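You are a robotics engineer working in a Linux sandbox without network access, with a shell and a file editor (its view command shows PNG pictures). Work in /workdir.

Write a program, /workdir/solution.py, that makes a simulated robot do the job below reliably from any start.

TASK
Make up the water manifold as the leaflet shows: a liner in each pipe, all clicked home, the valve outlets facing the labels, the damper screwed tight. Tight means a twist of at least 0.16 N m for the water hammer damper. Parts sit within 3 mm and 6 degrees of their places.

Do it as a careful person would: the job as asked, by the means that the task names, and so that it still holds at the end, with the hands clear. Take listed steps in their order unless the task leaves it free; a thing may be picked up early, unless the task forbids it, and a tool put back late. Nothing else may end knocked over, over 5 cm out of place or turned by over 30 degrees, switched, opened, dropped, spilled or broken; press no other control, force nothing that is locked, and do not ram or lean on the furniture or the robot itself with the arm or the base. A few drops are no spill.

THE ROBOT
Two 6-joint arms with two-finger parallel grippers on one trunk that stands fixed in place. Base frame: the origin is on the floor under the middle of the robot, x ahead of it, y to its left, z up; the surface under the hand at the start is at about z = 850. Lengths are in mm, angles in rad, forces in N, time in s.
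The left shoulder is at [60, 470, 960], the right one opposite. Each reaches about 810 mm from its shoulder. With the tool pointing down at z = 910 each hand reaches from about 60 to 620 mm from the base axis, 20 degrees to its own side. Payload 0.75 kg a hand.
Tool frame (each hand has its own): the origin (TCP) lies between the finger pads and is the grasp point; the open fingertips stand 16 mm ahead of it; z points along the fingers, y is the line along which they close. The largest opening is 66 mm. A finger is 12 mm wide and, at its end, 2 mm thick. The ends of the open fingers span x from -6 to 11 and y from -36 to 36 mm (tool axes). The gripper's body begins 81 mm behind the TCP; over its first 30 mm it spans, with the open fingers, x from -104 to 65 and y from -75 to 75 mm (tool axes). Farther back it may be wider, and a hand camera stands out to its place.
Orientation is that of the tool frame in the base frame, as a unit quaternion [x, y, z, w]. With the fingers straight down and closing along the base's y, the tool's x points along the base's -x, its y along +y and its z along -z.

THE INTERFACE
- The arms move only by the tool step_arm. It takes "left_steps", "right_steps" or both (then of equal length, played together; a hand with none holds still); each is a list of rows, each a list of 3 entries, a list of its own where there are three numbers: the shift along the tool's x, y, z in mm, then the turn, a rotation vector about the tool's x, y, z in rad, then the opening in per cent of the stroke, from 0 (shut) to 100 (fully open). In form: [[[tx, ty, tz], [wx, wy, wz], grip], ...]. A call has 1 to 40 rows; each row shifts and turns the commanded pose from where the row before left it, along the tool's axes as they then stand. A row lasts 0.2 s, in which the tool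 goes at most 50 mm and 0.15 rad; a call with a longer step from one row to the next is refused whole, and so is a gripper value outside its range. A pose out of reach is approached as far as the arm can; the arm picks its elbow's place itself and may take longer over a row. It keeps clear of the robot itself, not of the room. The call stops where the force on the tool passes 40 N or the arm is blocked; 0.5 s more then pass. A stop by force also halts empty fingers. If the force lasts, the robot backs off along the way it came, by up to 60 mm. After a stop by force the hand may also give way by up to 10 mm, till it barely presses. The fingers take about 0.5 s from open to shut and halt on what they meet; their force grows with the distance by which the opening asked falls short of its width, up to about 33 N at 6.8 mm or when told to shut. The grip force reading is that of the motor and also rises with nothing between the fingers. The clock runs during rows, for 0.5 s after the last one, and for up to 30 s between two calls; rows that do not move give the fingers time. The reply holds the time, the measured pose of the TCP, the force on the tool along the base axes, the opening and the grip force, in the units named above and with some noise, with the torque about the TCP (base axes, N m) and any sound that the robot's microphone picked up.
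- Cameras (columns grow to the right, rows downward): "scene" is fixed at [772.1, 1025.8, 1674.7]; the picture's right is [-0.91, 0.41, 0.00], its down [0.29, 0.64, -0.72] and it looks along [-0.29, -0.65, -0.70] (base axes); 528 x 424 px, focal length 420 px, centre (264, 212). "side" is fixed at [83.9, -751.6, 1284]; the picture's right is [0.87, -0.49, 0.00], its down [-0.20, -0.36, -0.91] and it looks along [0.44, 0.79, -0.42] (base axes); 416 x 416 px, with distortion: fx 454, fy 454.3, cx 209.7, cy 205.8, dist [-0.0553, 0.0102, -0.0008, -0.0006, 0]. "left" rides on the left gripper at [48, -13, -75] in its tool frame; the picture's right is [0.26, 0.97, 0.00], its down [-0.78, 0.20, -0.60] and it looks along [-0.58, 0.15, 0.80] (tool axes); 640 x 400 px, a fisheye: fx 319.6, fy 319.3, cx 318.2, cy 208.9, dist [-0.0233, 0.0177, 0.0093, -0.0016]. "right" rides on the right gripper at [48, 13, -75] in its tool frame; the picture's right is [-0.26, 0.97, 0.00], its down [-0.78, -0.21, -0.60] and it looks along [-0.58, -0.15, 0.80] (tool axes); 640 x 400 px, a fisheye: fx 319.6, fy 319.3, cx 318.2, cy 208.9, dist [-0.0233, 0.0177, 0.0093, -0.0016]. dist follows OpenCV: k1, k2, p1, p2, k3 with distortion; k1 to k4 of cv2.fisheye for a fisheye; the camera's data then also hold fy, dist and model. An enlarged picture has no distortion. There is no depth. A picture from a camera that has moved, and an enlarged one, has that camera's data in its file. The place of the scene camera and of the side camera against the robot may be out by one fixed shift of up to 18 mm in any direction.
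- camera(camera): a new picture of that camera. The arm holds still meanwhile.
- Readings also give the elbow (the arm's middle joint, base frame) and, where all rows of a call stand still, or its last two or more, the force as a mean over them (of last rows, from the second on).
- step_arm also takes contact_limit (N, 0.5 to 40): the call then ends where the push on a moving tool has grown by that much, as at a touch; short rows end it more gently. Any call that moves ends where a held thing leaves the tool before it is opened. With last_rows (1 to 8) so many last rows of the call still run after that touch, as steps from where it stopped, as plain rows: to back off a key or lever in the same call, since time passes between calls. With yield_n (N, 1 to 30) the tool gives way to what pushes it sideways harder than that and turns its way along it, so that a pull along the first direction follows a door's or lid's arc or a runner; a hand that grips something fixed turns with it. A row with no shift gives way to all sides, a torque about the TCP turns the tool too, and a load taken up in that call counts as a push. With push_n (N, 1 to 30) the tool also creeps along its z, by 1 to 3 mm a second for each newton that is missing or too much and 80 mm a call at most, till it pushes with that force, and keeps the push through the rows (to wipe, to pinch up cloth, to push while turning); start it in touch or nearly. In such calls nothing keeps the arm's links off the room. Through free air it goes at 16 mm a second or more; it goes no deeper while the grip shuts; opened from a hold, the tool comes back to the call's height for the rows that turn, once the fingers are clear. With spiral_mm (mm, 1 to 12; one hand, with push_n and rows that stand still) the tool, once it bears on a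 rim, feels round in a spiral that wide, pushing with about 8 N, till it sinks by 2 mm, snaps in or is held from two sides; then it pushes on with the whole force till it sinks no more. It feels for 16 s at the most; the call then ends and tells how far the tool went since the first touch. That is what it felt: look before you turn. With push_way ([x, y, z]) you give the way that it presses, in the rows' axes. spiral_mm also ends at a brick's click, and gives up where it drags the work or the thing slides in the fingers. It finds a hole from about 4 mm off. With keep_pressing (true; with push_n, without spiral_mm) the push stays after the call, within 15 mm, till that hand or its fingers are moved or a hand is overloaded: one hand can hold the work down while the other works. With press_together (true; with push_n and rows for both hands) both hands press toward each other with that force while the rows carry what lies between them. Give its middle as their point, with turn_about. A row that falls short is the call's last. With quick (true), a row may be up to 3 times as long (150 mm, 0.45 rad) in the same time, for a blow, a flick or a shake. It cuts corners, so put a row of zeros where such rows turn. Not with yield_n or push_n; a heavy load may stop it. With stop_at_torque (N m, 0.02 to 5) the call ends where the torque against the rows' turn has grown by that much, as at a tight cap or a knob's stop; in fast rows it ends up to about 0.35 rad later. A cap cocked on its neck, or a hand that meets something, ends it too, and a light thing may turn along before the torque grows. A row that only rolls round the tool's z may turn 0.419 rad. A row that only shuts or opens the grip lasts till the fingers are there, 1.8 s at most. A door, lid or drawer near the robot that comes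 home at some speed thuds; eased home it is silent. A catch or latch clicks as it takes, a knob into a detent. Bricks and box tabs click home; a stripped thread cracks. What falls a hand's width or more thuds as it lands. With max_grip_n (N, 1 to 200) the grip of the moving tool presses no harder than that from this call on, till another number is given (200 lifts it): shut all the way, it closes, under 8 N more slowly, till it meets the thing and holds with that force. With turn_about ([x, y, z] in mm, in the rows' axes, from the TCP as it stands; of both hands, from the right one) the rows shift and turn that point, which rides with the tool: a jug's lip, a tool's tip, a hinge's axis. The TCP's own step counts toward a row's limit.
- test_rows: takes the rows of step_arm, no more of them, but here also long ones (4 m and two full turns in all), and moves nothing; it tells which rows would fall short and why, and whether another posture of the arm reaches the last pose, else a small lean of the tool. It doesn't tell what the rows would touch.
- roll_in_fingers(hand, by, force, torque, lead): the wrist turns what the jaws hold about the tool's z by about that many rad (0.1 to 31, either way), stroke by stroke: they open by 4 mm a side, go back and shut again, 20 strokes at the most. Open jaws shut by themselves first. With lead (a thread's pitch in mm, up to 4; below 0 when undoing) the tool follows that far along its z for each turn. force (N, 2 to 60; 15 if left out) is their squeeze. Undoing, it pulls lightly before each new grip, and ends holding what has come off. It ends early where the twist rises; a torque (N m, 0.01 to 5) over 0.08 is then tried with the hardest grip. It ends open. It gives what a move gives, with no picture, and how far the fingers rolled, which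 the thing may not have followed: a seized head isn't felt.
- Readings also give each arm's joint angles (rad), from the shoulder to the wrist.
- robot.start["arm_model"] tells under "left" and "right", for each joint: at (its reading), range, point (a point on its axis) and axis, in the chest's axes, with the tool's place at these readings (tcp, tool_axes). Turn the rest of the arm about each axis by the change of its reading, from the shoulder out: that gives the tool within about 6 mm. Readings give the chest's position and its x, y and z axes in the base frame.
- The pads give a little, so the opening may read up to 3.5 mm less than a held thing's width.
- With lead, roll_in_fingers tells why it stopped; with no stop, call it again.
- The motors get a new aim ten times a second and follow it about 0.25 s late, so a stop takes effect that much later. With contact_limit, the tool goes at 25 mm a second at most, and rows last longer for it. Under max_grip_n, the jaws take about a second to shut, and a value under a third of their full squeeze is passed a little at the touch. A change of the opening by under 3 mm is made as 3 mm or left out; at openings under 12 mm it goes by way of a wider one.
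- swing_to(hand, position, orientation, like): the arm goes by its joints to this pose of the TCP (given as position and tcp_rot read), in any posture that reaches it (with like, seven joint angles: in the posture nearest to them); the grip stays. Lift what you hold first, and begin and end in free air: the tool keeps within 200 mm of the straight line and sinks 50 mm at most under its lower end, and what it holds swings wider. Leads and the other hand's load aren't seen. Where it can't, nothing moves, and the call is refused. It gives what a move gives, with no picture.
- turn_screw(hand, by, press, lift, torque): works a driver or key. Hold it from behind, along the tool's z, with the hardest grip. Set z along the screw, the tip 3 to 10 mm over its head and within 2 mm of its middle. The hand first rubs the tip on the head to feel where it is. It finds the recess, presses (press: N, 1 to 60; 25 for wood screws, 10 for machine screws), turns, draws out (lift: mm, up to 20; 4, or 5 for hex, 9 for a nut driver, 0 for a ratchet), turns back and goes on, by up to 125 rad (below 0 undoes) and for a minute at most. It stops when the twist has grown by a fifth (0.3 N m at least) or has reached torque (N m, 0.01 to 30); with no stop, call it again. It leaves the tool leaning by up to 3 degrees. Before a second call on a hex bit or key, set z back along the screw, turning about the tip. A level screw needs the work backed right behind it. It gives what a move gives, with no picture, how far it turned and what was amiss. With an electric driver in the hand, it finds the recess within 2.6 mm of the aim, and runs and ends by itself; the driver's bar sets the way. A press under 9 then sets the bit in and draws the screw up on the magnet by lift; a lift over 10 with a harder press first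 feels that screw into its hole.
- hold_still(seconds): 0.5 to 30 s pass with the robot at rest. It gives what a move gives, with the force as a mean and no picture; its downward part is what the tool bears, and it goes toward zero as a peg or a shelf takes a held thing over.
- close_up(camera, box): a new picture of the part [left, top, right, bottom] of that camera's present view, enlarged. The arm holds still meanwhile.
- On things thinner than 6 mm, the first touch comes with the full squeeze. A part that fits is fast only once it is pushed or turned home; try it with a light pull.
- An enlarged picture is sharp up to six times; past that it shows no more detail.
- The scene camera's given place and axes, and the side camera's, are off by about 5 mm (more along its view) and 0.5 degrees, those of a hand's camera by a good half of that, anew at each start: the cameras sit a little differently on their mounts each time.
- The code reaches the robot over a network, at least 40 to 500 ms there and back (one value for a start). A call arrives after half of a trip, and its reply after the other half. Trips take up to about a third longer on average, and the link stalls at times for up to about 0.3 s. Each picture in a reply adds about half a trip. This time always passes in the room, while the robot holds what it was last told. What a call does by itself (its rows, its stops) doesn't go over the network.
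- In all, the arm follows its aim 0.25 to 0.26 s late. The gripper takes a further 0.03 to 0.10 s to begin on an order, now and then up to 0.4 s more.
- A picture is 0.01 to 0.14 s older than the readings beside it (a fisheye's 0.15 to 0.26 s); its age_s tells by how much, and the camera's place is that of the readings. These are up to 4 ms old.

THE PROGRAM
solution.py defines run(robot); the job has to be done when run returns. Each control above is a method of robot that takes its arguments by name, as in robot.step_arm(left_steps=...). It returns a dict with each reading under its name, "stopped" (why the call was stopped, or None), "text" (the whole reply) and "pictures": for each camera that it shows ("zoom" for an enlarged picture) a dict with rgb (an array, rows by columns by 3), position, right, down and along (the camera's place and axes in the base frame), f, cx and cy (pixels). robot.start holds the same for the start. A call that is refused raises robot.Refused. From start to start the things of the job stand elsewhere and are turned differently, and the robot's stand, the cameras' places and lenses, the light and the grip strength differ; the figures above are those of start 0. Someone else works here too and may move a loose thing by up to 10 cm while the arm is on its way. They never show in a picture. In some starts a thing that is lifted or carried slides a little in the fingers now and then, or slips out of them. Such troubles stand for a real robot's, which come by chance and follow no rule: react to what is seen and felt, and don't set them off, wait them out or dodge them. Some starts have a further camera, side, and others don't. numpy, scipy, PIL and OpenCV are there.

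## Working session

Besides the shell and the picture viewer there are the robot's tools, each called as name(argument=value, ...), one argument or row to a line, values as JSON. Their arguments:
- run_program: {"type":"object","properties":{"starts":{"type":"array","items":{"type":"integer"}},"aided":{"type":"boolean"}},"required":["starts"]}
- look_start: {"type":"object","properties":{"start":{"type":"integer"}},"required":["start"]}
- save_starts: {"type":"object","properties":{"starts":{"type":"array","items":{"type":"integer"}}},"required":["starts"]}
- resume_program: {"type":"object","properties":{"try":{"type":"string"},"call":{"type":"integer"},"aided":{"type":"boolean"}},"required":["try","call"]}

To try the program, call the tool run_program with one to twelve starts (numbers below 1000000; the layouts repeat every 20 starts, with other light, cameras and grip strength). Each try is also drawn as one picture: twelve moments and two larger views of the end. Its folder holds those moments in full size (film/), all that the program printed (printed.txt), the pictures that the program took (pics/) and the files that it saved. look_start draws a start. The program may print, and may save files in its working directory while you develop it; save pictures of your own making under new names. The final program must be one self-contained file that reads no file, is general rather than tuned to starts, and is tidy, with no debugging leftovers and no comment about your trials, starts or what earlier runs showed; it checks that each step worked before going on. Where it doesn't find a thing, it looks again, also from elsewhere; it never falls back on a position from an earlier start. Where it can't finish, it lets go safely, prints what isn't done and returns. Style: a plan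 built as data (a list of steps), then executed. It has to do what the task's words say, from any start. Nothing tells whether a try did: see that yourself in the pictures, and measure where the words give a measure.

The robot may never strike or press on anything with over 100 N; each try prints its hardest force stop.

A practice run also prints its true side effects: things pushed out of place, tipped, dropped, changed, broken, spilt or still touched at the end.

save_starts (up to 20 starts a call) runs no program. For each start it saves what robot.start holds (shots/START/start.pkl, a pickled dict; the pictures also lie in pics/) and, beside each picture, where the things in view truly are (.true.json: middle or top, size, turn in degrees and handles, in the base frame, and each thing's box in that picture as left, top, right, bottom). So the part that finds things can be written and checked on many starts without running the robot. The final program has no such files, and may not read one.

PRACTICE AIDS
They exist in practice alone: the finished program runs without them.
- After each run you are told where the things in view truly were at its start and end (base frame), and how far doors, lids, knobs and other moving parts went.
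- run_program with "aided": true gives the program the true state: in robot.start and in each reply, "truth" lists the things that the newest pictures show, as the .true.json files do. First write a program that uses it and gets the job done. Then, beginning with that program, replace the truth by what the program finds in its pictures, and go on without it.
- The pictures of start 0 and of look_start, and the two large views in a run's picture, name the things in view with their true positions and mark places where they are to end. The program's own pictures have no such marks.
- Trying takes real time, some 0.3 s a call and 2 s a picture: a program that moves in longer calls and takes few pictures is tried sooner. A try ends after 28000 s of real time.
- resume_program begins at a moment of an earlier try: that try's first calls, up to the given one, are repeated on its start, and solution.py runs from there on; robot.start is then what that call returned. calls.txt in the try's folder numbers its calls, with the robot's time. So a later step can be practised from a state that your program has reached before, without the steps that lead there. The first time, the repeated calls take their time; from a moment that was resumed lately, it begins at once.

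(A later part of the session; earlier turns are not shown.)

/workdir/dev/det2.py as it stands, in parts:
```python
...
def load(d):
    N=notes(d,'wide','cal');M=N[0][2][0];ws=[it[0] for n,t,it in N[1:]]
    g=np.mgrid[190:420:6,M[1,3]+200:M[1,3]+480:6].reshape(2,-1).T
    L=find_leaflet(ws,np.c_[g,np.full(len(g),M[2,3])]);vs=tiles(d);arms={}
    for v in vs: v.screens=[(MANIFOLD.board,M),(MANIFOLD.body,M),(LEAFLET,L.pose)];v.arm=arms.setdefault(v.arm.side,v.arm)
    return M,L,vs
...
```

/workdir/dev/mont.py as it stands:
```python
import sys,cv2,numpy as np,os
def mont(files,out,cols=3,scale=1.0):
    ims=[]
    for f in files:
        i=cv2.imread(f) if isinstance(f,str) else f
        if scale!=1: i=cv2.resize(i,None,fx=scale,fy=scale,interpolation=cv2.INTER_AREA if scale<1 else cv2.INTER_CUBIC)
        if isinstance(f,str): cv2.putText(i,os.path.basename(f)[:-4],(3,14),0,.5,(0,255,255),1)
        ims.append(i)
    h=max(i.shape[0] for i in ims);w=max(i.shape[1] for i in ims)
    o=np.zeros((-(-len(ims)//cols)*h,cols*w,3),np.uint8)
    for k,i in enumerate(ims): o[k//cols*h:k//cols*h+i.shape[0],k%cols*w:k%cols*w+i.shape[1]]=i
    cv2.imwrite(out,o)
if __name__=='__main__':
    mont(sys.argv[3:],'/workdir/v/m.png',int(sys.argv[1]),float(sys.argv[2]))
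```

```bash
cd /workdir; cat src/j_*.py
```

```text
# ---------------------------------------------------------------- picking up, handing over, setting down

FINGERTIPS = vec(1.7, 0, FINGERTIP)
SPARE = 16.0        # where there is room, the jaws open this much wider than the part


@dataclass(frozen=True)
class Part:
    """Where on its axis a part may be pinched (best first) from its top, side or foot, and how it is fitted."""
    width: float
    depth: float            # how far it goes into or onto what is under it
    top: tuple
    side: tuple
    foot: tuple = ()
    aside: float = 1.2      # from the tool's axis toward the middle of the pads

    @property
    def pinch(self):
        """The spot between the pads that holds it, tool axes."""
        return vec(self.aside, 0, 8)


PARTS = {
    "damper": Part(32.0, 13.0, top=(62,), side=(36,), aside=0.0),
    "long pipe": Part(15.0, 22.0, top=(113,), side=(60, 35, 85, 110), foot=(12,)),
    "short pipe": Part(15.0, 22.0, top=(69,), side=(35, 50, 15, 70), foot=(12,)),
    "pipe stub": Part(15.0, 22.0, top=(45,), side=(16, 42, 8, 50, 24, 34), foot=(10,)),
    "liner": Part(14.0, 25.0, top=(26, 29), side=(5, 1, 17, 12), foot=(-1,)),
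    "valve": Part(25.0, 22.2, top=(33, 37), side=(11, 7)),
    "stop end": Part(25.0, 22.2, top=(20, 24), side=(6, 2, 23, 14), foot=(3, 0)),
    **{f"{colour} wheel": Part(32.5, 11.4, top=(15, 20), side=(9,), foot=(11,)) for colour in ("blue", "green", "yellow")},
}


def style_of(pitch):
    """How a part is held whose axis makes that angle with the way back along the fingers."""
    return "top" if pitch < 45 * DEG else "foot" if pitch > 135 * DEG else "side"


def pitch_in_hand(thing):
    return angle(thing.seat[:3, 2], -Z)


def detour(part, by_fitter, style, height):
    """The work that is left after a hand has taken a part like that: it is to be held from its top by the fitter."""
    if style == "top":
        return 0 if by_fitter else 4.5
    if by_fitter:
        return 6 if style == "side" and part.foot and height >= part.foot[0] + 18 else 8
    return 3 if height <= part.top[0] - 14 else 7.5


def level_frame(thing):
    """A frame at the thing's middle with the base's axes, in the thing's frame."""
    return frame(thing.pose[:3, :3].T, thing.shape.middle)


@dataclass
class Hold:
    """A way to take a resting part: the jaws close across its axis."""
    thing: Thing
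    arm: Arm
    yaw: float
    lean: float             # about the line along which the jaws close
    tilt: float             # about a lying part's axis
    height: float = 0.0
    opening: float = STROKE

    @property
    def rotation(self):
        pose = self.thing.pose
        bearing = heading(pose[:3, 2]) if not stands(pose) else heading(pose[:3, 0]) if self.thing.kind == "valve" else 0
        return turn(Z * (bearing + self.yaw * DEG)) @ turn(X * self.tilt * DEG) @ turn(Y * self.lean * DEG) @ DOWN

    def shortfall(self, floor):
        """How far the fingers have to stay back from a full pinch, so as not to go under the floor."""
        tips = (FINGER_POINTS[:6] + Y * self.opening / 2 - PARTS[self.thing.kind].pinch) * vec(1, 1, 1, 1, -1, 1).reshape(2, 1, 3)
        rotation = self.rotation
        return max(0, (carry(self.thing.pose, Z * self.height)[2] + (tips @ rotation[2]).min() - floor) / rotation[2, 2])

    def tool(self, floor, back=0.0):
        grip = frame(self.rotation, carry(self.thing.pose, Z * self.height))
        return grip @ frame(None, -PARTS[self.thing.kind].pinch - Z * (back + self.shortfall(floor)))


def possible_holds(shop, thing):
    """(cost, hold) for each way of taking the thing, whatever reach and room may allow."""
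    part, upright = PARTS[thing.kind], stands(thing.pose)
    arms = [arm for arm in shop.arms if norm(thing.middle - arm.chain.points[1]) < 720]
    yaws = range(0, 360, 15 if upright and thing.kind != "valve" else 180)
    for way in itertools.product(arms, yaws, (0, 8, -8, 16, -16, 25, -25), (0,) if upright else (0, 12, -12, 24, -24)):
        arm, yaw, lean, tilt = way
        rotation = Hold(thing, *way).rotation
        axis = thing.pose[:3, 2] @ rotation
        style = style_of(angle(axis, -Z))
        cost = 0.045 * abs(lean) + 0.06 * abs(tilt) + 0.3 * min(angle(axis, -Z), abs(angle(axis, -Z) - math.pi / 2))
        cost += 2 * thing.failures + 2.5 * thing.tried_before(rotation) + 2 * max(0, 0.7 - thing.quality)
        if style == "side" and axis[0] < 0 or style == "top" and thing.kind == "valve" and yaw == 0:
            cost += 0.7     # the camera would be on the far side from the top or the outlet
        if style == "top" and axis[0] > 0.1:
            cost += 2 * axis[0] + 9 * (axis[0] > 0.3 and thing.shape.length > 50)       # it would see the part end on
        for rank, height in enumerate(getattr(part, style)):
            yield cost + 0.25 * rank + detour(part, arm is shop.fitter, style, height), Hold(thing, *way, height)


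def best_hold(shop, thing, crowding):
    """The cheapest hold of the thing: (cost, hold, joint angles for a look on the way in)."""
    best, floor = (math.inf, None, None), thing.points[:, 2].min()
    bodies = {PARTS[thing.kind].width + spare: extra for spare, extra in ((SPARE, 0), (10, 0.4), (5, 1.2))}
    bodies = [(opening, extra, np.vstack([hand_points(opening) - Z * back for back in (0, 25, 60)])) for opening, extra in bodies.items()]
    for cost, hold in sorted(possible_holds(shop, thing), key=lambda entry: entry[0]):
        if cost >= best[0]:
            break
        arm, hold.opening = hold.arm, bodies[-1][0]
        joints = arm.reach(hold.tool(floor))
        above = None if joints is None else next(
            (q for q in (arm.reach(hold.tool(floor, back)) for back in (80, 55)) if q is not None), None)
        if above is None or abs(above[5] - joints[5]) > 1:
            continue
        cost += arm.strain(joints) + 0.03 * np.abs(above - arm.joints).max()
        for opening, extra, body in bodies:
            option = replace(hold, opening=opening)
            total = cost + extra + 0.8 * max(0, option.shortfall(floor) - 3) ** 2
            if total < best[0]:
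                best = min(best, (total + crowding(arm.points_at(joints, body)), option, above), key=lambda entry: entry[0])
    return best


def end_for_end(thing):
    middle = frame(None, thing.shape.middle)
    return thing.pose @ middle @ frame(turn(X * math.pi)) @ inverse(middle)


def close_view(shop, arm, thing, border):
    view = arm.picture(carry(thing.pose, showing(thing.kind, thing.pose).skin[0][::9]), border)
    view.screens = shop.screens(but=[thing])
    return view


def resting_prior(thing, shift):
    return spread((1, 1, 8) if stands(thing.pose) else (4, 4, 7), (shift, shift, 2.5), level_frame(thing))


def inspect(shop, arm, thing, reach):
    """Measure a resting part from close by, and make sure of which end is which."""
    view, shape = close_view(shop, arm, thing, reach + 5), showing(thing.kind, thing.pose)
    guesses = [thing]
    if thing.kind in ("liner", "stop end") or "pipe" in thing.kind and not stands(thing.pose):
        guesses.append(Thing(thing.kind, end_for_end(thing)))
    fits = [fit_part(view, shape, guess.pose, resting_prior(guess, reach / 2), reach, tries=12, doubt=0.03 * (guess is not thing))
            for guess in guesses]
    fit = best_fit(fits)
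    note("inspect", view, fit, thing.kind, tw(inverse(thing.pose) @ fit.pose), [round(f.support, 2) for f in fits])
    if fit.support < 0.45:
        shop.lose(thing)
        raise Trouble(f"the {thing.kind} is not where it was seen")
    moved = angle(fit.pose[:3, 2], thing.pose[:3, 2]) > 15 * DEG or norm(fit.pose[:3, 3] - thing.pose[:3, 3]) > 9
    thing.pose = fit.pose
    return not moved


def feel_in(shop, hold, back):
    """Bring the open fingers round the part, up to so far back; note the place if they meet something else."""
    arm, thing = hold.arm, hold.thing
    if not arm.approach(hold.tool(thing.points[:, 2].min(), back)):
        before = arm.read("torque")
        arm.play([arm.give(carry(arm.pose, FINGERTIPS), -Z * 10)])
        lever = (np.array(arm.read("torque")) - before) @ arm.pose[:3, 0]
        note("blocked", arm.miss(hold.tool(thing.points[:, 2].min(), back))[3:], before, arm.read("torque"), lever, arm.read("contact_force"), arm.pose[:3, 1])
        finger = box_points((-25, arm.opening / 2, -14), (25, arm.opening / 2 + 12, FINGERTIP), 1.5)
        for side in (1, -1):
            if side * lever < 0.08:
                shop.touched.add_points(carry(arm.pose, finger * (1, side, 1)))
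        arm.glide(arm.pose @ frame(None, -Z * 35))
        raise Trouble(f"a finger met something beside the {thing.kind}")


def pick(shop, kind):
    """Take a loose part of that kind, with the hand and in the way that suit best."""
    for _ in range(4):
        if not shop.loose(kind):
            search(shop, kind)
        rated = [(*best_hold(shop, thing, shop.crowding([thing])), thing) for thing in shop.loose(kind)]
        cost, hold, above, thing = min(rated, key=lambda entry: entry[0])
        if hold is None or thing.failures > 4:
            shop.lose(thing)
            raise Trouble(f"no hand gets at the {kind}")
        arm = hold.arm
        note("hold", kind, thing.middle, arm.side, style_of(angle(thing.pose[:3, 2], -hold.rotation[:, 2])), hold.yaw, hold.lean, hold.tilt, hold.height, hold.opening, cost)
        thing.failures += 1
        thing.tried.append(hold.rotation)
        shop.make_room(arm)
        arm.aim_opening(hold.opening)
        shop.travel(arm, above)
        if inspect(shop, arm, thing, 12):
            feel_in(shop, hold, 24)
            if inspect(shop, arm, thing, 4):
                break
        thing.tried.pop()
    else:
        raise Trouble(f"the {kind} does not look the same twice")
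    feel_in(shop, hold, 0)
    arm.relax(FINGERTIPS, 5)
    take(arm, thing)
    thing.start_afresh()
    arm.rise(50 if stands(thing.pose) else 35, 15)
    measure_seat(arm)


def take(arm, thing):
    """Shut the jaws on the thing, or open them again if they meet something else."""
    width, opening = PARTS[thing.kind].width, arm.opening
    arm.set_opening(0)
    note("take", thing.kind, arm.opening, arm.read("grasp_force"), arm.read("contact_force"))
    if not width - 7.5 < arm.opening < width + 3:
        arm.set_opening(opening)
        raise Trouble(f"the jaws did not get the {thing.kind}")
    arm.held, arm.held_width = thing, arm.opening
    thing.holder, thing.seat = arm, inverse(arm.pose) @ thing.pose


def let_go(arm):
    thing, arm.held = arm.held, None
    thing.pose, thing.holder = arm.pose @ thing.seat, None
    arm.set_opening(arm.opening + SPARE)


def squared_up(seat, pinch):
    """The seat with the part's axis midway between the pads, and a frame there with z along that axis."""
    spot = carry(seat, Z * carry(inverse(seat), pinch)[2])
    axis = unit(seat[:3, 2] * (1, 0, 1))
    seat = frame(turn_onto(seat[:3, 2], axis), spot * (1, 0, 1)) @ frame(None, -spot) @ seat
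    return seat, inverse(seat) @ frame(np.c_[np.cross(Y, axis), Y, axis], spot * (1, 0, 1))


def measure_seat(arm):
    """See how the held part sits in the fingers now."""
    thing, fits = arm.held, []
    if not arm.still_holds():
        raise Trouble(f"the {thing.kind} has slipped out")
    thing.pose = arm.pose @ thing.seat
    view = arm.picture(thing.points[::9], 10)
    guesses = [thing.pose] + [end_for_end(thing)] * ("pipe" in thing.kind)
    for wide, (turned, guess), drop in itertools.product((1, 2.5), enumerate(guesses), (0, 5, 11)):
        if wide > 1 and best_fit(fits).support > 0.78:
            break
        seat, about = squared_up(inverse(arm.pose) @ shifted(guess, -Z * drop), PARTS[thing.kind].pinch)
        prior = spread((1.5, 3.5 * wide, 5 * wide), (2.5 * wide, 1.2, 3 * wide), about)
        fits.append(fit_part(view, thing.shape.aloft(), arm.pose @ seat, prior, 4, tries=3 if drop else 12,
                             doubt=0.004 * drop + 0.03 * (wide - 1) + 0.08 * turned))
    fit = best_fit(fits)
    note("seat", view, fit, thing.kind, tw(thing.seat), (inverse(arm.pose) @ fit.pose)[:3, 3] - thing.seat[:3, 3], (inverse(arm.pose) @ fit.pose)[:3, 2])
    if fit.support < 0.45:
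        thing.failures += 1
        raise Trouble(f"the {thing.kind} does not sit as expected in the fingers")
    thing.pose, thing.seat = fit.pose, inverse(arm.pose) @ fit.pose


def coaxial(rotation, thing, height, back=0.0):
    """The tool pose nearest in turn to the given one that pinches the thing from one end at that height."""
    axis = thing.pose[:3, 2]
    rotation = turn_onto(rotation[:, 2], axis * np.sign(rotation[:, 2] @ axis)) @ rotation
    return frame(rotation, carry(thing.pose, Z * height)) @ frame(None, -PARTS[thing.kind].pinch - Z * back)


def plan_meeting(shop, giver, end):
    """How one hand offers its part's top or foot to the other: (its tool's pose, the other tool's turn, height)."""
    thing, taker = giver.held, shop.other(giver)
    part, offered, toward = PARTS[thing.kind], inverse(thing.seat), np.sign(taker.chain.points[1, 1])
    giving, taking = hand_points(giver.opening + SPARE), hand_points(part.width + SPARE)
    fingers = cKDTree(carry(offered, np.vstack([giving, hand_points(giver.opening)])))
    flip = np.eye(3) if end == "top" else turn(X * math.pi)
    spins = (0, math.pi) if thing.kind == "valve" else heading(offered[:3, 1]) + np.arange(4) * math.pi / 2
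    grasps = []
    for (rank, height), spin in itertools.product(enumerate(getattr(part, end)), spins):
        grasp = coaxial(turn(Z * spin) @ flip @ DOWN, Thing(thing.kind, np.eye(4)), height)
        gap = fingers.query(carry(grasp, np.vstack([taking, hand_points(part.width - 2)])))[0].min()
        if gap > 3.5:
            grasps.append((0.4 * rank + 0.5 * max(0, 9 - gap) + 0.5 * (thing.kind == "valve" and spin == 0), grasp, height))
    airspace, options = shop.airspace().grown(24), []
    for (x, y, z), bearing, slope, roll in itertools.product(
            ((330, -70, 1010), (330, -70, 1060), (290, -30, 1110), (330, 40, 1010), (290, 40, 1060)) if grasps else (),
            (70, 90, 110, 130), (0, 30, 60), range(0, 360, 30)):
        rotation = turn(Z * toward * bearing * DEG) @ turn(Y * (90 - slope) * DEG) @ turn(Z * roll * DEG) @ flip
        pose = frame(rotation, (x, y * toward, z)) @ frame(None, -Z * thing.shape.length * (end == "foot"))
        ends = [giver.reach(pose @ offered @ frame(None, -Z * back)) for back in (0, 70)]
        if not all(q is not None and airspace.gap(giver.points_at(q, giving)) > 24 for q in ends) or norm(ends[0] - ends[1]) > 1:
            continue
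        for cost, grasp, height in grasps:
            both = [taker.reach(pose @ grasp @ frame(None, -Z * back)) for back in (0, 70)]
            if all(q is not None and airspace.gap(taker.points_at(q, taking)) > 10 for q in both) and norm(both[0] - both[1]) < 1:
                cost += giver.strain(ends[0]) + taker.strain(both[0]) + z / 200 - slope / 100 + 0.3 * (y > 0)
                options.append((cost, pose @ offered, (pose @ grasp)[:3, :3], height))
    note("meeting", end, len(grasps), len(options), *([min(options, key=lambda option: option[0])[1][:3, 2:].T] if options else []))
    return min(options, key=lambda option: option[0])[1:] if options else None


def hand_over(shop, giver, meeting):
    """The other hand takes the part from this one."""
    taker, thing = shop.other(giver), giver.held
    offer, rotation, height = meeting
    thing.failures += 1
    shop.make_room(giver)
    shop.travel(giver, giver.reach(offer))
    measure_seat(giver)
    airspace = shop.airspace()
    airspace.add_points(np.vstack([thing.points, carry(giver.pose, hand_points(giver.opening))]))
    taker.aim_opening(PARTS[thing.kind].width + SPARE)
    shop.travel(taker, taker.reach(coaxial(rotation, thing, height, 70)), airspace)
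    try:
        for back, reach in ((26, 12), (0, 4)):
            view = taker.picture(thing.points[::9], reach + 3)
            fit = fit_part(view, thing.shape.aloft(), thing.pose, spread(1.5, reach / 2, level_frame(thing)), reach, tries=10)
            note("taker", view, fit, thing.kind, tw(inverse(thing.pose) @ fit.pose))
            if fit.support < 0.4 or not giver.still_holds():
                raise Trouble(f"the {taker.side} hand does not see the {thing.kind} in the other")
            thing.pose = fit.pose
            taker.glide(coaxial(rotation, thing, height, back), 15)
            taker.settle(coaxial(rotation, thing, height, back))
        take(taker, thing)
    except Trouble:
        taker.glide(coaxial(rotation, thing, height, 70))
        shop.park(taker)
        raise
    giver.held = None
    thing.start_afresh()
    giver.set_opening(giver.opening + SPARE)
    giver.glide(giver.pose @ frame(None, -Z * 70))
    shop.park(giver)
    measure_seat(taker)


def holding(thing, axis, yaw):
    """The turn of the tool that gives the held part's axis that slope, with the fingers as far down as can be."""
    now = DOWN @ thing.seat[:3, 2]
    wanted = Z * axis if axis else unit(now * (1, 1, 0))
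    return turn(Z * yaw) @ turn_onto(now, wanted) @ DOWN


def resting_tool(shop, thing, rotation, spot):
    """The tool pose with that turn in which the held part, or else a fingertip, touches the bench at the spot."""
    points = np.vstack([carry(thing.seat, thing.shape.skin[0]), FINGER_POINTS]) @ rotation.T
    middle = rotation @ carry(thing.seat, thing.shape.middle)
    return frame(rotation, np.r_[spot - middle[:2], shop.level - points[:, 2].min()])


def free_spots(shop, arm):
    """(cost, spot) for the best few free places that this arm reaches, and the other one nearly."""
    taken = shop.relief().merged(shop.clutter)
    free = (taken.heights < shop.level + 3).astype(np.uint8)
    free[:taken.cells(vec(FRONT_EDGE + 15, 0))[0]] = 0
    room, spots, best = cv2.distanceTransform(free, cv2.DIST_L2, 3) * Relief.CELL, [], []
    for spot in np.mgrid[230:480:10, -200:200:10].reshape(2, -1).T:
        own, other = (norm(spot - a.chain.points[1, :2]) for a in (arm, shop.other(arm)))
        if own < 600 and other < 650 and room[taken.cells(spot)] > 18:
            spots.append((60 / min(room[taken.cells(spot)], 70) + max(0, own - 550) / 40 + max(0, other - 550) / 60, spot))
    for cost, spot in sorted(spots, key=lambda entry: entry[0]):
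        if all(norm(spot - other) > 20 for _, other in best):
            best.append((cost, spot))
    return best[:12]


def set_down(shop, arm):
    """Put the held part where it is easily taken again: upright if it is held by an end, else lying."""
    thing, tip = arm.held, PARTS[arm.held.kind].pinch
    axis = {"top": 1, "side": 0, "foot": -1}[style_of(pitch_in_hand(thing))]
    crowding, body, options = shop.crowding(), np.vstack([hand_points(arm.opening + SPARE), *arm.load_points()]), []
    for (cost, spot), yaw in itertools.product(free_spots(shop, arm), np.arange(0, 360, 30) * DEG):
        tool = resting_tool(shop, thing, holding(thing, axis, yaw), spot)
        joints = arm.reach(tool)
        if joints is not None and arm.reach(shifted(tool, Z * 35)) is not None:
            options.append((cost + arm.strain(joints) + crowding(arm.points_at(joints, body)), yaw, spot, tool @ thing.seat))
    if not options:
        raise Lost("there is no free place to put a part down")
    options.sort(key=lambda option: option[0])
    options = list({tuple(option[2]): option for option in options[::-1]}.values()) if axis else options[:30]
    cost, yaw, spot, _ = min(options, key=lambda option: option[0] + best_hold(shop, Thing(thing.kind, option[3]), crowding)[0])
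    note("set down", thing.kind, arm.side, axis, spot, yaw / DEG, cost)
    shop.make_room(arm)
    shop.travel(arm, arm.reach(shifted(resting_tool(shop, thing, holding(thing, axis, yaw), spot), Z * 30)))
    if thing.failures < 3:
        measure_seat(arm)
    lower(arm, resting_tool(shop, thing, holding(thing, axis, yaw), spot), tip, 9, 3)
    arm.relax(tip)
    let_go(arm)
    thing.pose = shifted(thing.pose, Z * (shop.level - thing.points[:, 2].min()))
    thing.start_afresh()
    arm.rise(45)


def lower(arm, goal, tip, depth, tolerance):
    """Come down on the goal and feel on past it; whether the tip (tool axes) went that much deeper unhindered."""
    level = carry(goal, tip)
    arm.glide(shifted(goal, Z * 9), 15)
    friction, waits = arm.push, 0
    for _ in range(30):
        off = carry(arm.pose, tip) - level
        note("lower", off, arm.read("contact_force"), arm.miss(goal)[:3] / DEG)
        if off[2] < -depth:
            return True
        if off[2] > 4:
            friction = max(friction, min(arm.push, 14))
        if arm.push > max(friction, 3) + 6.5:
            return False
        waiting = -0.5 < off[2] < 3.5 and norm(off[:2]) > tolerance and waits < 6
        waits += waiting
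        row = arm.miss(shifted(goal, Z * off[2])) * (0.8 if off[2] > -1 else 0.3)
        if arm.play([row + np.r_[0, 0, 0, arm.pose[2, :3] * (0 if waiting else -2.2)]])["stopped"]:
            raise Trouble(f"the {arm.side} hand was stopped")
    return False


def bring(shop, kind):
    """Get a part of that kind into the fitter's hand, held by its top."""
    for _ in range(9):
        arm = next((arm for arm in shop.arms if arm.held is not None), None)
        if arm is None:
            pick(shop, kind)
            continue
        thing, pitch = arm.held, pitch_in_hand(arm.held)
        if thing.failures < 2:
            if arm is shop.fitter and pitch < (12 if kind == "damper" else 35) * DEG:
                return thing
            if style_of(pitch) in (("side",) if arm is shop.fitter else ("side", "foot")):
                meeting = plan_meeting(shop, arm, "foot" if arm is shop.fitter else "top")
                if meeting is not None:
                    hand_over(shop, arm, meeting)
                    continue
        set_down(shop, arm)
    raise Trouble(f"the {kind} could not be taken by its top")
```

```bash
cd /workdir; cat src/k_*.py src/z_*.py
```

```text
# ---------------------------------------------------------------- fitting parts

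TIGHT = 0.28        # N m beyond the friction; at least 0.16 is asked


def mouth_height(stack):
    return stack[-1].place[2, 3] + stack[-1].shape.length if stack else PORT_TOP


def place_for(shop, step):
    """Where the step's part belongs, in the manifold's frame; its x axis points to the labels."""
    height = mouth_height(shop.stacks[step.port]) - PARTS[step.part].depth
    return frame(turn(Z * math.pi), (0, PORTS[step.port] * PORT_PITCH, height))


def target_of(shop, port):
    """The shape and pose of what the next part on that port goes into or onto."""
    stack = shop.stacks[port]
    if not stack:
        return MANIFOLD.boss if port == "damper" else MANIFOLD.collet, shop.manifold @ frame(None, Y * PORTS[port] * PORT_PITCH)
    if stack[-1].kind == "liner":
        return LINED[stack[0].kind].above(stack[0].shape.length - 12), stack[0].pose
    return stack[-1].shape.aloft().above(stack[-1].shape.length - (30 if stack[-1].kind == "valve" else 12)), stack[-1].pose


def upright_tool(shop, thing, yaw, foot):
    """The tool pose that holds the part upright with its foot there; a valve's outlet faces the labels."""
    if thing.kind == "valve":
        yaw = heading(-shop.manifold[:3, 0]) - heading(holding(thing, 1, 0) @ thing.seat[:3, 0])
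    rotation = holding(thing, 1, yaw)
    return frame(rotation, foot - rotation @ thing.seat[:3, 3])


def hover(tool, thing):
    """A place above the tool's from which the camera sees the target past the held part."""
    return shifted(tool, Z * 25 - unit(tool[:3, 0] * (1, 1, 0)) * (30 if thing.kind == "valve" else 10 + thing.shape.radius))


def best_yaw(shop, step, thing, mouth):
    arm, depth, options = shop.left, PARTS[thing.kind].depth, []
    crowding, body = shop.crowding(but=shop.stacks[step.port]), hand_points(arm.opening + SPARE)
    for yaw in np.arange(0, 360, 360 if thing.kind == "valve" else 15) * DEG:
        tool = upright_tool(shop, thing, yaw, mouth)
        postures = [arm.reach(pose) for pose in (shifted(tool, -Z * depth), hover(tool, thing), shifted(tool, Z * 50))]
        if all(joints is not None for joints in postures) and np.ptp(postures, axis=0).max() < 1:
            cost = sum(crowding(arm.points_at(joints, body)) for joints in postures[:2]) + arm.strain(postures[0])
            cost += -0.3 * postures[0][5] if thing.kind == "damper" else 0.1 * abs(wrap(yaw))
            options.append((cost + 0.6 * sum(abs(wrap(yaw - tried)) < 40 * DEG for tried in thing.tried), yaw))
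    if not options:
        thing.failures = 2
        raise Trouble(f"the {thing.kind} cannot be brought to its place as it is held")
    note("yaw", min(options)[1] / DEG, min(options)[0])
    return min(options)[1]


def start_in(shop, step, thing):
    """Bring the held part's foot into or onto its place; the tool pose with the foot at the mouth."""
    arm, stack = shop.left, shop.stacks[step.port]
    mouth = carry(shop.manifold, (0, PORTS[step.port] * PORT_PITCH, mouth_height(stack)))
    yaw = best_yaw(shop, step, thing, mouth)
    shop.make_room(arm)
    shop.travel(arm, arm.reach(hover(upright_tool(shop, thing, yaw, mouth), thing)))
    measure_seat(arm)
    shape, pose = target_of(shop, step.port)
    view = arm.picture(circle(mouth, 20 if step.action is not drop_in else 14), 4)
    view.screens = [(thing.shape, thing.pose), *shop.stack_screens(but=stack)]
    at_mouth = frame(None, carry(inverse(pose), mouth))
    fit = fit_part(view, shape, pose, spread((0.4, 0.4, 3), (3, 3, 0.8), at_mouth), 6, tries=6)
    note("target", view, fit, shape, tw(inverse(pose @ at_mouth) @ fit.pose @ at_mouth))
    if fit.support < 0.4:
        shop.move_manifold(on_bench(spot_manifold(shop)[1].pose, shop.level))
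        raise Trouble(f"the place for the {thing.kind} was not where it had been")
    goal = upright_tool(shop, thing, yaw, (fit.pose @ at_mouth)[:3, 3])
    thing.tried.append(yaw)
    if not lower(arm, goal, thing.seat[:3, 3], 3.8, 0.6):
        thing.failures += 1
        arm.rise(25, 10)
        raise Trouble(f"the {thing.kind} met the rim")
    return goal


def leave_in_place(shop, step, thing):
    arm = shop.left
    arm.relax(thing.seat[:3, 3])
    let_go(arm)
    thing.place = place_for(shop, step)
    thing.pose = shop.manifold @ thing.place
    shop.stacks[step.port].append(thing)
    arm.rise(40)


def press(arm, goal, tip, most):
    """Push the tip (tool axes) straight down from the goal, harder by steps; whether something snapped."""
    snaps = arm.snaps
    for _ in range(16):
        if arm.snaps > snaps or arm.push > most - 2:
            break
        point = carry(arm.pose, tip)
        row = 0.3 * arm.miss(shifted(goal, Z * (point - carry(goal, tip))[2])) + arm.give(point, -Z * min(5, most - arm.push))
        reply = arm.play([row])
        note("press", carry(arm.pose, tip) - carry(goal, tip), arm.read("contact_force"), arm.snaps - snaps)
        if reply["stopped"]:
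            break
    return arm.snaps > snaps


def press_on(shop, step, thing):
    """Fit a push-fit part and press it till it snaps."""
    arm, snaps = shop.left, shop.left.snaps
    goal = start_in(shop, step, thing)
    arm.follow(arm.line_to(shifted(goal, -Z * (PARTS[thing.kind].depth - 4))), 8)
    thing.snapped = arm.snaps > snaps or press(arm, goal, thing.seat[:3, 3], 34)
    leave_in_place(shop, step, thing)


def drop_in(shop, step, thing):
    """Put a liner into its pipe as far as the fingers can follow; it slides home by itself."""
    arm = shop.left
    goal = start_in(shop, step, thing)
    room = (goal[:3, :3] @ (FINGERTIPS - thing.seat[:3, 3]))[2] - 4
    arm.follow(arm.line_to(shifted(goal, -Z * max(room, 6))), 8)
    leave_in_place(shop, step, thing)


def roll(arm, axis, by, **options):
    """Turn the tool clockwise about the upright line through the axis point."""
    count = math.ceil(abs(by) / 0.3)
    return arm.play([np.r_[0, 0, by / count, 0, 0, 0]] * count + [STILL], **options)


def screw_in(shop, step, thing):
    """Start the damper in its port and screw it tight, stroke by stroke."""
    arm = shop.left
    mouth = carry(start_in(shop, step, thing), thing.seat[:3, 3])
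    twists, turned = [], 0.0
    for _ in range(10):
        arm.play([arm.give(mouth, -Z * max(0, 9 - arm.push))])
        stopped = False
        while arm.joints[5] > -1.6 and not stopped:
            before = arm.joints[5]
            stopped = roll(arm, mouth, 1.0, stop_at_torque=0.15)["stopped"]
            turned += before - arm.joints[5]
            twists.append(arm.read("torque")[2])
            note("roll", turned, arm.pose[:3, 3] - mouth, arm.read("contact_force"), arm.read("torque"), bool(stopped))
        if stopped and tighten(arm, mouth, float(np.median(twists))):
            thing.snapped = True
            break
        arm.relax(np.zeros(3))
        arm.set_opening(PARTS["damper"].width + 10)
        roll(arm, mouth, arm.joints[5] - 2.7)
        arm.settle(frame(turn_onto(arm.pose[:3, 2], -Z) @ arm.pose[:3, :3], mouth + Z * 58), 0.7, 4)
        arm.set_opening(0)
    leave_in_place(shop, step, thing)


def tighten(arm, axis, friction):
    """Turn on in small steps; whether the twist reached TIGHT."""
    firm = 0
    while firm < 2 and arm.joints[5] > -2.85:
        before = arm.joints[5]
        roll(arm, axis, 0.045)
        firm += arm.read("torque")[2] > friction + TIGHT
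        note("tighten", before - arm.joints[5], arm.read("torque")[2], friction)
    return firm == 2


def push_home(shop, thing):
    """Press a part that stands proud down with the fingertips."""
    arm = shop.left
    top = carry(thing.pose, Z * (49.9 if thing.kind == "valve" else thing.shape.length))
    opening = 10 if thing.kind == "valve" else 0
    crowding, body, options = shop.crowding(but=[thing]), hand_points(opening), []
    for yaw in np.arange(0, 360, 30) * DEG:
        goal = frame(turn(Z * yaw) @ DOWN, top - turn(Z * yaw) @ DOWN @ FINGERTIPS)
        joints = arm.reach(shifted(goal, Z * 30))
        if joints is not None:
            options.append((crowding(carry(shifted(goal, Z * 8), body)) + arm.strain(joints), goal, joints))
    _, goal, joints = min(options, key=lambda option: option[0])
    arm.aim_opening(opening)
    shop.travel(arm, joints)
    lower(arm, goal, FINGERTIPS, 1, 0.8)
    thing.snapped = press(arm, goal, FINGERTIPS, 38) or thing.snapped
    arm.relax(FINGERTIPS)
    arm.rise(35)


def measure_fitted(shop, port, thing):
    """Look at a fitted part from aside: its fit, and its twist from where it belongs."""
    arm, along = shop.left, PORTS[port] * PORT_PITCH
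    top = thing.place[2, 3] + thing.shape.length
    wanted = shop.manifold[:3, :3] @ unit(vec(0.55, -0.2, -0.8))
    arm.aim_opening(STROKE)
    shop.face(arm, carry(shop.manifold, (-10, along, 0.7 * top)), 150 + 0.6 * top, lambda sight: 2 * angle(sight, wanted), (0, -20, 20))
    middle = float(np.clip(along, -60, 60))
    view = arm.picture(carry(shop.manifold, [(x, middle + y, z) for x, z in ((-55, 18), (12, 75)) for y in (-90, 90)]), 8)
    view.screens = shop.stack_screens()
    base = fit_edges([view], MANIFOLD, shop.manifold, spread((0.5, 0.5, 2), (4, 4, 2)), 8, 2)
    note("base", view, base, tw(inverse(shop.manifold) @ base.pose))
    if base.support < 0.5:
        shop.move_manifold(on_bench(spot_manifold(shop)[1].pose, shop.level))
        raise Trouble("the manifold has moved")
    shop.move_manifold(on_bench(base.pose, shop.level))
    place = base.pose @ thing.place
    shape = thing.shape.aloft().above(PARTS[thing.kind].depth if thing.kind in ("damper", "liner") or "pipe" in thing.kind else -1)
    view = arm.picture(carry(place, shape.skin[0][::9]), 14)
    view.screens = shop.stack_screens(but=shop.stacks[port])
    prior = spread((1.2, 1.2, 6), (0.5, 0.5, 3))
    if thing.kind == "liner":
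        pipe = shop.stacks[port][0]
        with_liner, bare = (fit_part(view, option.aloft().above(option.length - 6), base.pose @ pipe.place, spread(0.3, 0.8), 2, tries=6)
                            for option in (LINED[pipe.kind], pipe.shape))
        note("lined", view, with_liner, LINED[pipe.kind].above(pipe.shape.length - 6), bare)
    fits = [fit_part(view, shape, shifted(place, Z * proud), prior, 0, 1.5) for proud in (0, 4, 8, 12)]
    fit = max(fits, key=lambda fit: fit.support - 0.004 * (fit.pose[2, 3] - place[2, 3]))
    note("fitted", view, fit, shape, thing.kind, tw(inverse(place) @ fit.pose), [round(f.support, 2) for f in fits], thing.snapped)
    return fit, to_twist(inverse(place) @ fit.pose)


def check(shop, step, thing):
    """Make sure that the part is home, and press it down once more if it is not."""
    fit, off = measure_fitted(shop, step.port, thing)
    if fit.support < 0.4:
        shop.lose(thing)
        raise Trouble(f"the {thing.kind} is not in its place")
    if not thing.snapped and step.action is press_on:
        thing.pose = shifted(thing.pose, Z * off[5])
        push_home(shop, thing)
        thing.pose = shop.manifold @ thing.place
        raise Trouble(f"the {thing.kind} had not snapped home")


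# ---------------------------------------------------------------- the plan

@dataclass(frozen=True)
class Step:
    action: object
    part: str
    port: str

    def __str__(self):
        return f"{self.part} on the {self.port} port"


# The leaflet's stages in their order; within a stage, in the order that leaves the hand most room.
PLAN = [
    Step(screw_in, "damper", "damper"),
    Step(press_on, "long pipe", "washer"),
    Step(press_on, "short pipe", "sink"),
    Step(press_on, "short pipe", "dishes"),
    Step(press_on, "pipe stub", "spare"),
    Step(drop_in, "liner", "sink"),
    Step(drop_in, "liner", "washer"),
    Step(drop_in, "liner", "dishes"),
    Step(drop_in, "liner", "spare"),
    Step(press_on, "stop end", "spare"),
    Step(press_on, "valve", "sink"),
    Step(press_on, "valve", "dishes"),
    Step(press_on, "valve", "washer"),
    Step(press_on, "blue wheel", "sink"),
    Step(press_on, "yellow wheel", "dishes"),
    Step(press_on, "green wheel", "washer"),
]
ATTEMPTS = 8


def take_stock(shop):
    """After a trouble: find out what the hands still hold."""
    for arm in shop.arms:
        if arm.held is not None:
            arm.play([STILL] * 3)
            if not arm.still_holds():
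                shop.lose(arm.held)
                arm.set_opening(arm.held_width + SPARE)


def carry_out(shop, step):
    """Do one step and check it, with new attempts after a trouble."""
    stack = shop.stacks[step.port]
    for _ in range(ATTEMPTS):
        try:
            if not stack or stack[-1].kind != step.part:
                step.action(shop, step, bring(shop, step.part))
            return check(shop, step, stack[-1])
        except Trouble as trouble:
            print(f"{step}: {trouble}")
            note("TROUBLE", str(step), str(trouble))
            take_stock(shop)
    raise Lost(f"{ATTEMPTS} attempts failed")


def stand_down(shop):
    """Put down what is held and take the hands away."""
    for arm in shop.arms:
        try:
            if arm.held is not None:
                set_down(shop, arm)
            shop.park(arm)
        except (Trouble, Lost) as trouble:
            print(f"the {arm.side} hand could not be put away: {trouble}")


def run(robot):
    shop, todo = Workshop(robot), list(PLAN)
    try:
        calibrate(shop)
        survey(shop, Counter(step.part for step in PLAN))
        while todo:
            note("STEP", str(todo[0]), shop.left.readings["clock"], checkpoint(shop, len(PLAN) - len(todo)))
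            carry_out(shop, todo[0])
            todo.pop(0)
    except (Trouble, Lost, robot.Refused) as trouble:
        print(f"stopped: {trouble}")
    stand_down(shop)
    print("not done: " + "; ".join(map(str, todo)) if todo else "all steps are done")
```

View /workdir/start0/pics/000_scene.png

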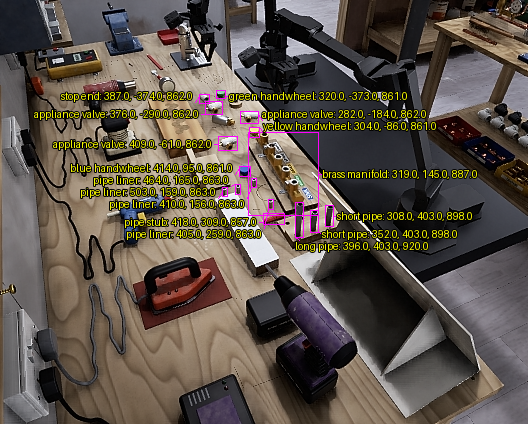

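```bash
cd /workdir; ls runs | tail -30; ls dev; cat dev/n.sh dev/m.sh dev/show.py; cat runs/023_start0/printed.txt | tail; grep -E "STEP|TROUBLE" runs/023_start0/notes.txt | cut -c1-150
```

```text
009_start11
009_start13
009_start14
009_start17
009_start19
009_start2
010_start0
011_start0
012_start0
013_start0
014_start0
015_start0
016_start0
017_start0
018_start0
019_start0
020_start0
021_start16
021_start5
021_start7
021_start8
022_start0
022_start9
023_start0
023_start1
023_start2
023_start3
023_start5
023_start9
old_009_7
__pycache__
an1.py
an2.py
cal0.npy
cal1.py
cal9.npy
col.py
col2.py
det.py
det2.py
dprof.py
exp.py
fing.py
geo1.py
geo2.py
geo3.py
geo4.py
geo5.py
geo6.py
kin.py
lay.py
lay2.py
leaf.py
lib.py
m.sh
mont.py
n.sh
ortho.py
prof.py
rack.py
reach.py
relief.py
relief2.py
sfm.py
show.py
st.py
t1.py
t_crisp.py
t_damp.py
t_ik.py
t_meet.py
t_rack.py
t_seat.py
x.py
#!/bin/bash
# n.sh RUN from to : notes without the bulk
awk -v a=${2:-0} -v b=${3:-99999} '$1>=a && $1<=b' /workdir/runs/$1/notes.txt | grep -v " tile \| sight \| lower \| roll \| press \| tighten " | sed 's/np.float64//g; s/  */ /g' | cut -c1-${4:-190}
#!/bin/bash
awk -v a=${2:-0} -v b=${3:-99999} '$1>=a && $1<=b' /workdir/runs/$1/moves.txt | sed 's/step_arm {} //; s/  */ /g' | cut -c1-${4:-220}
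"""show.py RUN n n n ... : montage of noted views with their fits"""
import sys;sys.path.insert(0,'/workdir/dev')
from lib import *
from mont import mont
d=sys.argv[1];sel=sys.argv[4:];outs=[]
for n,tag,it in notes(d):
    if (str(n) in sel or tag in sel) and it and isinstance(it[0],View):
        v=it[0];im=v.rgb[:,:,::-1].copy()
        if len(it)>1 and isinstance(it[1],Fit) and it[1].pose is not None:
            k=it[2] if len(it)>2 and isinstance(it[2],str) else None
            sh=it[2] if len(it)>2 and isinstance(it[2],Shape) else SHAPES.get(k) or globals().get('OTHER',{}).get(k) or (MANIFOLD.collet if tag=='port' else MANIFOLD)
            im=overlay(v,sh,it[1].pose,im)
        cv2.putText(im,f'{n} {tag}'+(f' {it[1].support:.2f}' if len(it)>1 and isinstance(it[1],Fit) else ''),(5,25),0,.9,(0,255,255),2);outs.append(im)
mont(outs,'/workdir/v/m.png',int(sys.argv[2]),float(sys.argv[3]))
long pipe on the washer port: the long pipe is not where it was seen
stopped: no long pipe was found
not done: long pipe on the washer port; short pipe on the sink port; short pipe on the dishes port; pipe stub on the spare port; liner on the sink port; liner on the washer port; liner on the dishes port; liner on the spare port; stop end on the spare port; valve on the sink port; valve on the dishes port; valve on the washer port; blue wheel on the sink port; yellow wheel on the dishes port; green wheel on the washer port
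47 STEP damper on the damper port 140.90 cp 0 call 102
103 STEP long pipe on the washer port 352.90 cp 1 call 227
129 TROUBLE long pipe on the washer port the long pipe is not where it was seen
```

```bash
cd /workdir; for s in 0 9 1 2 3 5; do echo == $s; grep -E " roll " runs/023_start$s/notes.txt | awk 'NR%6==1' | sed 's/  */ /g' | cut -c1-110 | head -6; grep -E " roll " runs/023_start$s/notes.txt | tail -1| sed 's/  */ /g'; grep " tighten " runs/023_start$s/notes.txt | awk '{printf "%s/%s/%s ", $3,$4,$5} END {print ""}'; done; python3 - <<'E'
import pickle,numpy as np
s=pickle.load(open('shots/0/start.pkl','rb'))
print(np.round(s['arm_model']['left']['range'],2).tolist())
E
```

```text
== 0
71 roll 0.99 [ 2.21 1.3 59.44] [7.3, -12.0, 5.7] [0.48, 0.03, 0.04] False
77 roll 6.99 [-3.55 0.1 54.83] [-1.4, 0.6, 10.3] [0.41, -0.12, 0.06] False
83 roll 12.97 [-2.39 -0.52 58.83] [-2.2, 1.6, 0.0] [-0.06, -0.45, 0.09] False
89 roll 18.96 [-2.54 -0.93 56.92] [-0.4, 0.3, 5.6] [0.1, -0.28, 0.05] False
95 roll 24.93 [-2.56 -0.45 55.17] [-3.4, 4.4, -0.6] [0.1, -0.27, 0.23] False
96 roll 25.04 [-2.05 0.15 57.33] [2.8, -5.4, 6.2] [0.16, 0.13, -0.29] True
-0.00/-0.03/0.05 0.02/0.24/0.05 0.04/0.34/0.05 0.04/0.34/0.05 
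== 9
113 roll 0.99 [-1.79 -0.33 58.13] [-2.1, 1.2, 14.0] [-0.1, -0.2, 0.05] False
119 roll 6.99 [-2.33 1.88 60.85] [-11.2, 16.5, -0.9] [-0.62, -0.06, 0.09] False
125 roll 12.98 [-0.67 1.49 57.64] [-3.8, 4.3, 8.4] [0.14, -0.23, 0.06] False
131 roll 18.97 [ 0.32 2.11 56.85] [1.3, -2.3, 4.0] [-0.01, -0.25, 0.1] False
137 roll 24.94 [ 2.26 0.53 48.97] [-5.0, 7.5, -0.7] [-0.18, -0.24, 0.03] True
137 roll 24.94 [ 2.26 0.53 48.97] [-5.0, 7.5, -0.7] [-0.18, -0.24, 0.03] True
0.01/0.24/0.06 0.04/0.24/0.06 0.04/0.29/0.06 0.05/0.36/0.06 0.04/0.36/0.06 
== 1
74 roll 0.99 [-0.13 4.25 57.18] [4.1, -6.0, 0.3] [-0.18, -0.01, 0.06] False
185 roll 6.85 [16.34 13.09 58.96] [-6.3, 1.8, 9.8] [-0.31, -0.06, 0.11] False
191 roll 12.84 [-29.76 -16.86 58.24] [1.1, -2.1, 3.4] [0.19, 0.07, 0.02] False
194 roll 15.84 [-31.1 -17.48 58.36] [-5.3, 6.0, -2.3] [-0.02, -0.1, 0.04] False
0.02/0.10/0.05 0.04/0.12/0.05 0.04/0.15/0.05 0.05/0.14/0.05 0.05/0.13/0.05 0.04/0.10/0.05 0.04/0.11/0.05 0.05/0.09/0.05 0.04/0.18/0.05 0.04/0.10/0.05 0.04/0.17/0.05 0.05/0.14/0.05 0.05/0.10/0.05 0.04/0.15/0.05 0.05/0.12/0.05 0.04/0.11/0.05 0.05/0.17/0.05 0.04/0.14/0.05 0.04/0.16/0.05 0.05/0.17/0.05 0.04/0.21/0.05 0.04/0.18/0.05 0.05/0.14/0.05 0.04/0.16/0.05 0.05/0.11/0.05 0.04/0.16/0.05 0.05/0.14/0.05 0.04/0.13/0.05 0.05/0.14/0.05 0.04/0.14/0.05 0.05/0.15/0.05 0.05/0.12/0.05 0.04/0.11/0.05 0.05/0.09/0.05 0.04/0.04/0.05 0.05/0.08/0.05 0.04/0.07/0.05 0.04/0.08/0.05 0.05/0.08/0.05 0.05/0.06/0.05 0.05/0.07/0.05 0.04/0.05/0.05 0.04/0.09/0.05 0.04/0.12/0.05 0.04/0.06/0.05 0.04/0.06/0.05 0.04/0.03/0.05 0.05/0.07/0.05 0.05/0.04/0.05 0.05/0.03/0.05 0.04/0.04/0.05 0.05/0.04/0.05 0.04/0.07/0.05 0.05/0.06/0.05 0.04/0.02/0.05 0.05/0.02/0.05 0.04/0.02/0.05 0.04/0.06/0.05 0.05/0.05/0.05 0.04/0.08/0.05 0.04/0.02/0.05 0.04/0.03/0.05 0.05/0.07/0.05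 0.04/-0.02/0.05 0.05/0.01/0.05 0.04/0.04/0.05 0.05/0.03/0.05 0.04/0.00/0.05 0.04/0.02/0.05 0.05/0.05/0.05 0.04/0.08/0.05 0.04/0.08/0.05 0.04/0.11/0.05 0.05/0.10/0.05 0.04/0.10/0.05 0.04/0.05/0.05 0.04/0.10/0.05 0.05/0.09/0.05 0.05/0.09/0.05 0.04/0.11/0.05 0.05/0.08/0.05 0.04/0.09/0.05 0.05/0.08/0.05 0.04/0.09/0.05 0.04/0.08/0.05 0.05/0.06/0.05 0.04/0.11/0.05 0.05/0.08/0.05 0.05/0.09/0.05 0.04/0.06/0.05 0.05/0.04/0.05 0.04/0.09/0.05 0.05/0.06/0.05 0.04/0.04/0.05 0.04/0.07/0.05 0.04/0.10/0.05 0.05/0.07/0.05 0.04/0.06/0.05 0.04/0.06/0.05 0.05/0.04/0.05 0.05/0.01/0.05 0.04/0.08/0.05 0.04/0.09/0.05 0.04/0.08/0.05 0.05/0.07/0.05 
== 2
96 roll 1.00 [ 0.42 2.23 60.89] [5.9, -5.2, 7.3] [-0.04, -0.2, 0.04] False
102 roll 6.98 [-2.41 0.78 57.58] [1.2, -1.2, 17.2] [0.17, 0.27, 0.04] False
108 roll 12.96 [-1.78 2.49 57.46] [-7.8, 9.6, 5.0] [0.1, -0.25, 0.05] False
114 roll 18.95 [-0.61 1.86 57.14] [-3.4, 1.9, 1.7] [-0.18, -0.44, 0.02] False
120 roll 24.91 [-0.62 1.16 56.29] [0.7, -3.0, 7.6] [0.4, 0.07, 0.21] False
121 roll 25.00 [-1.36 -0.96 57.62] [2.3, -1.6, 0.5] [0.13, 0.02, -0.31] True
0.00/0.07/0.04 0.02/0.33/0.04 0.04/0.35/0.04 
== 3
69 roll 0.99 [ 1.28 1.55 58.14] [-3.6, 3.0, -0.2] [-0.16, -0.49, 0.08] False
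75 roll 6.98 [-0.89 -0.26 58.61] [-1.5, 0.8, 8.8] [-0.17, -0.03, 0.04] False
81 roll 12.97 [-1.57 -0.35 58.25] [-6.5, 5.4, -0.4] [-0.21, -0.04, 0.04] False
87 roll 18.96 [-1.08 -0. 57.32] [0.0, -0.2, 4.3] [0.13, 0.15, 0.02] False
93 roll 24.93 [-1.21 -0.17 55.39] [-6.5, 5.0, 0.3] [-0.22, -0.39, 0.23] False
94 roll 25.06 [-0.93 0.12 56.51] [-1.8, 1.5, 1.0] [-0.19, -0.19, -0.26] True
-0.01/0.15/0.04 0.03/0.34/0.04 0.04/0.29/0.04 0.04/0.35/0.04 
== 5
72 roll 1.00 [-0.46 1.33 59.31] [-9.1, 12.8, -0.1] [-0.54, -0.4, 0.05] False
78 roll 6.98 [-2.56 0.51 59.25] [-11.1, 15.9, 1.8] [-0.24, -0.19, 0.06] False
84 roll 12.97 [-1.74 -0.27 58.03] [5.1, -8.1, 14.2] [0.33, -0.01, 0.03] False
90 roll 18.96 [-2.54 -0.48 48.99] [-4.9, 5.4, 0.7] [-0.48, -0.52, 0.08] False
96 roll 24.95 [-1.77 0.22 56.68] [-1.0, -0.5, 0.6] [0.25, 0.14, 0.05] False
97 roll 25.29 [-2.55 -0.8 56.13] [6.9, -9.8, 6.5] [0.2, 0.36, -0.26] True
-0.00/0.13/0.05 0.01/0.26/0.05 0.04/0.32/0.05 0.04/0.32/0.05 0.04/0.45/0.05 0.05/0.43/0.05 
[[-3.05, 3.05], [-1.82, 1.22], [0.0, 0.0], [0.03, 3.11], [-3.05, 3.05], [-1.83, 2.2], [-3.05, 3.05]]
```

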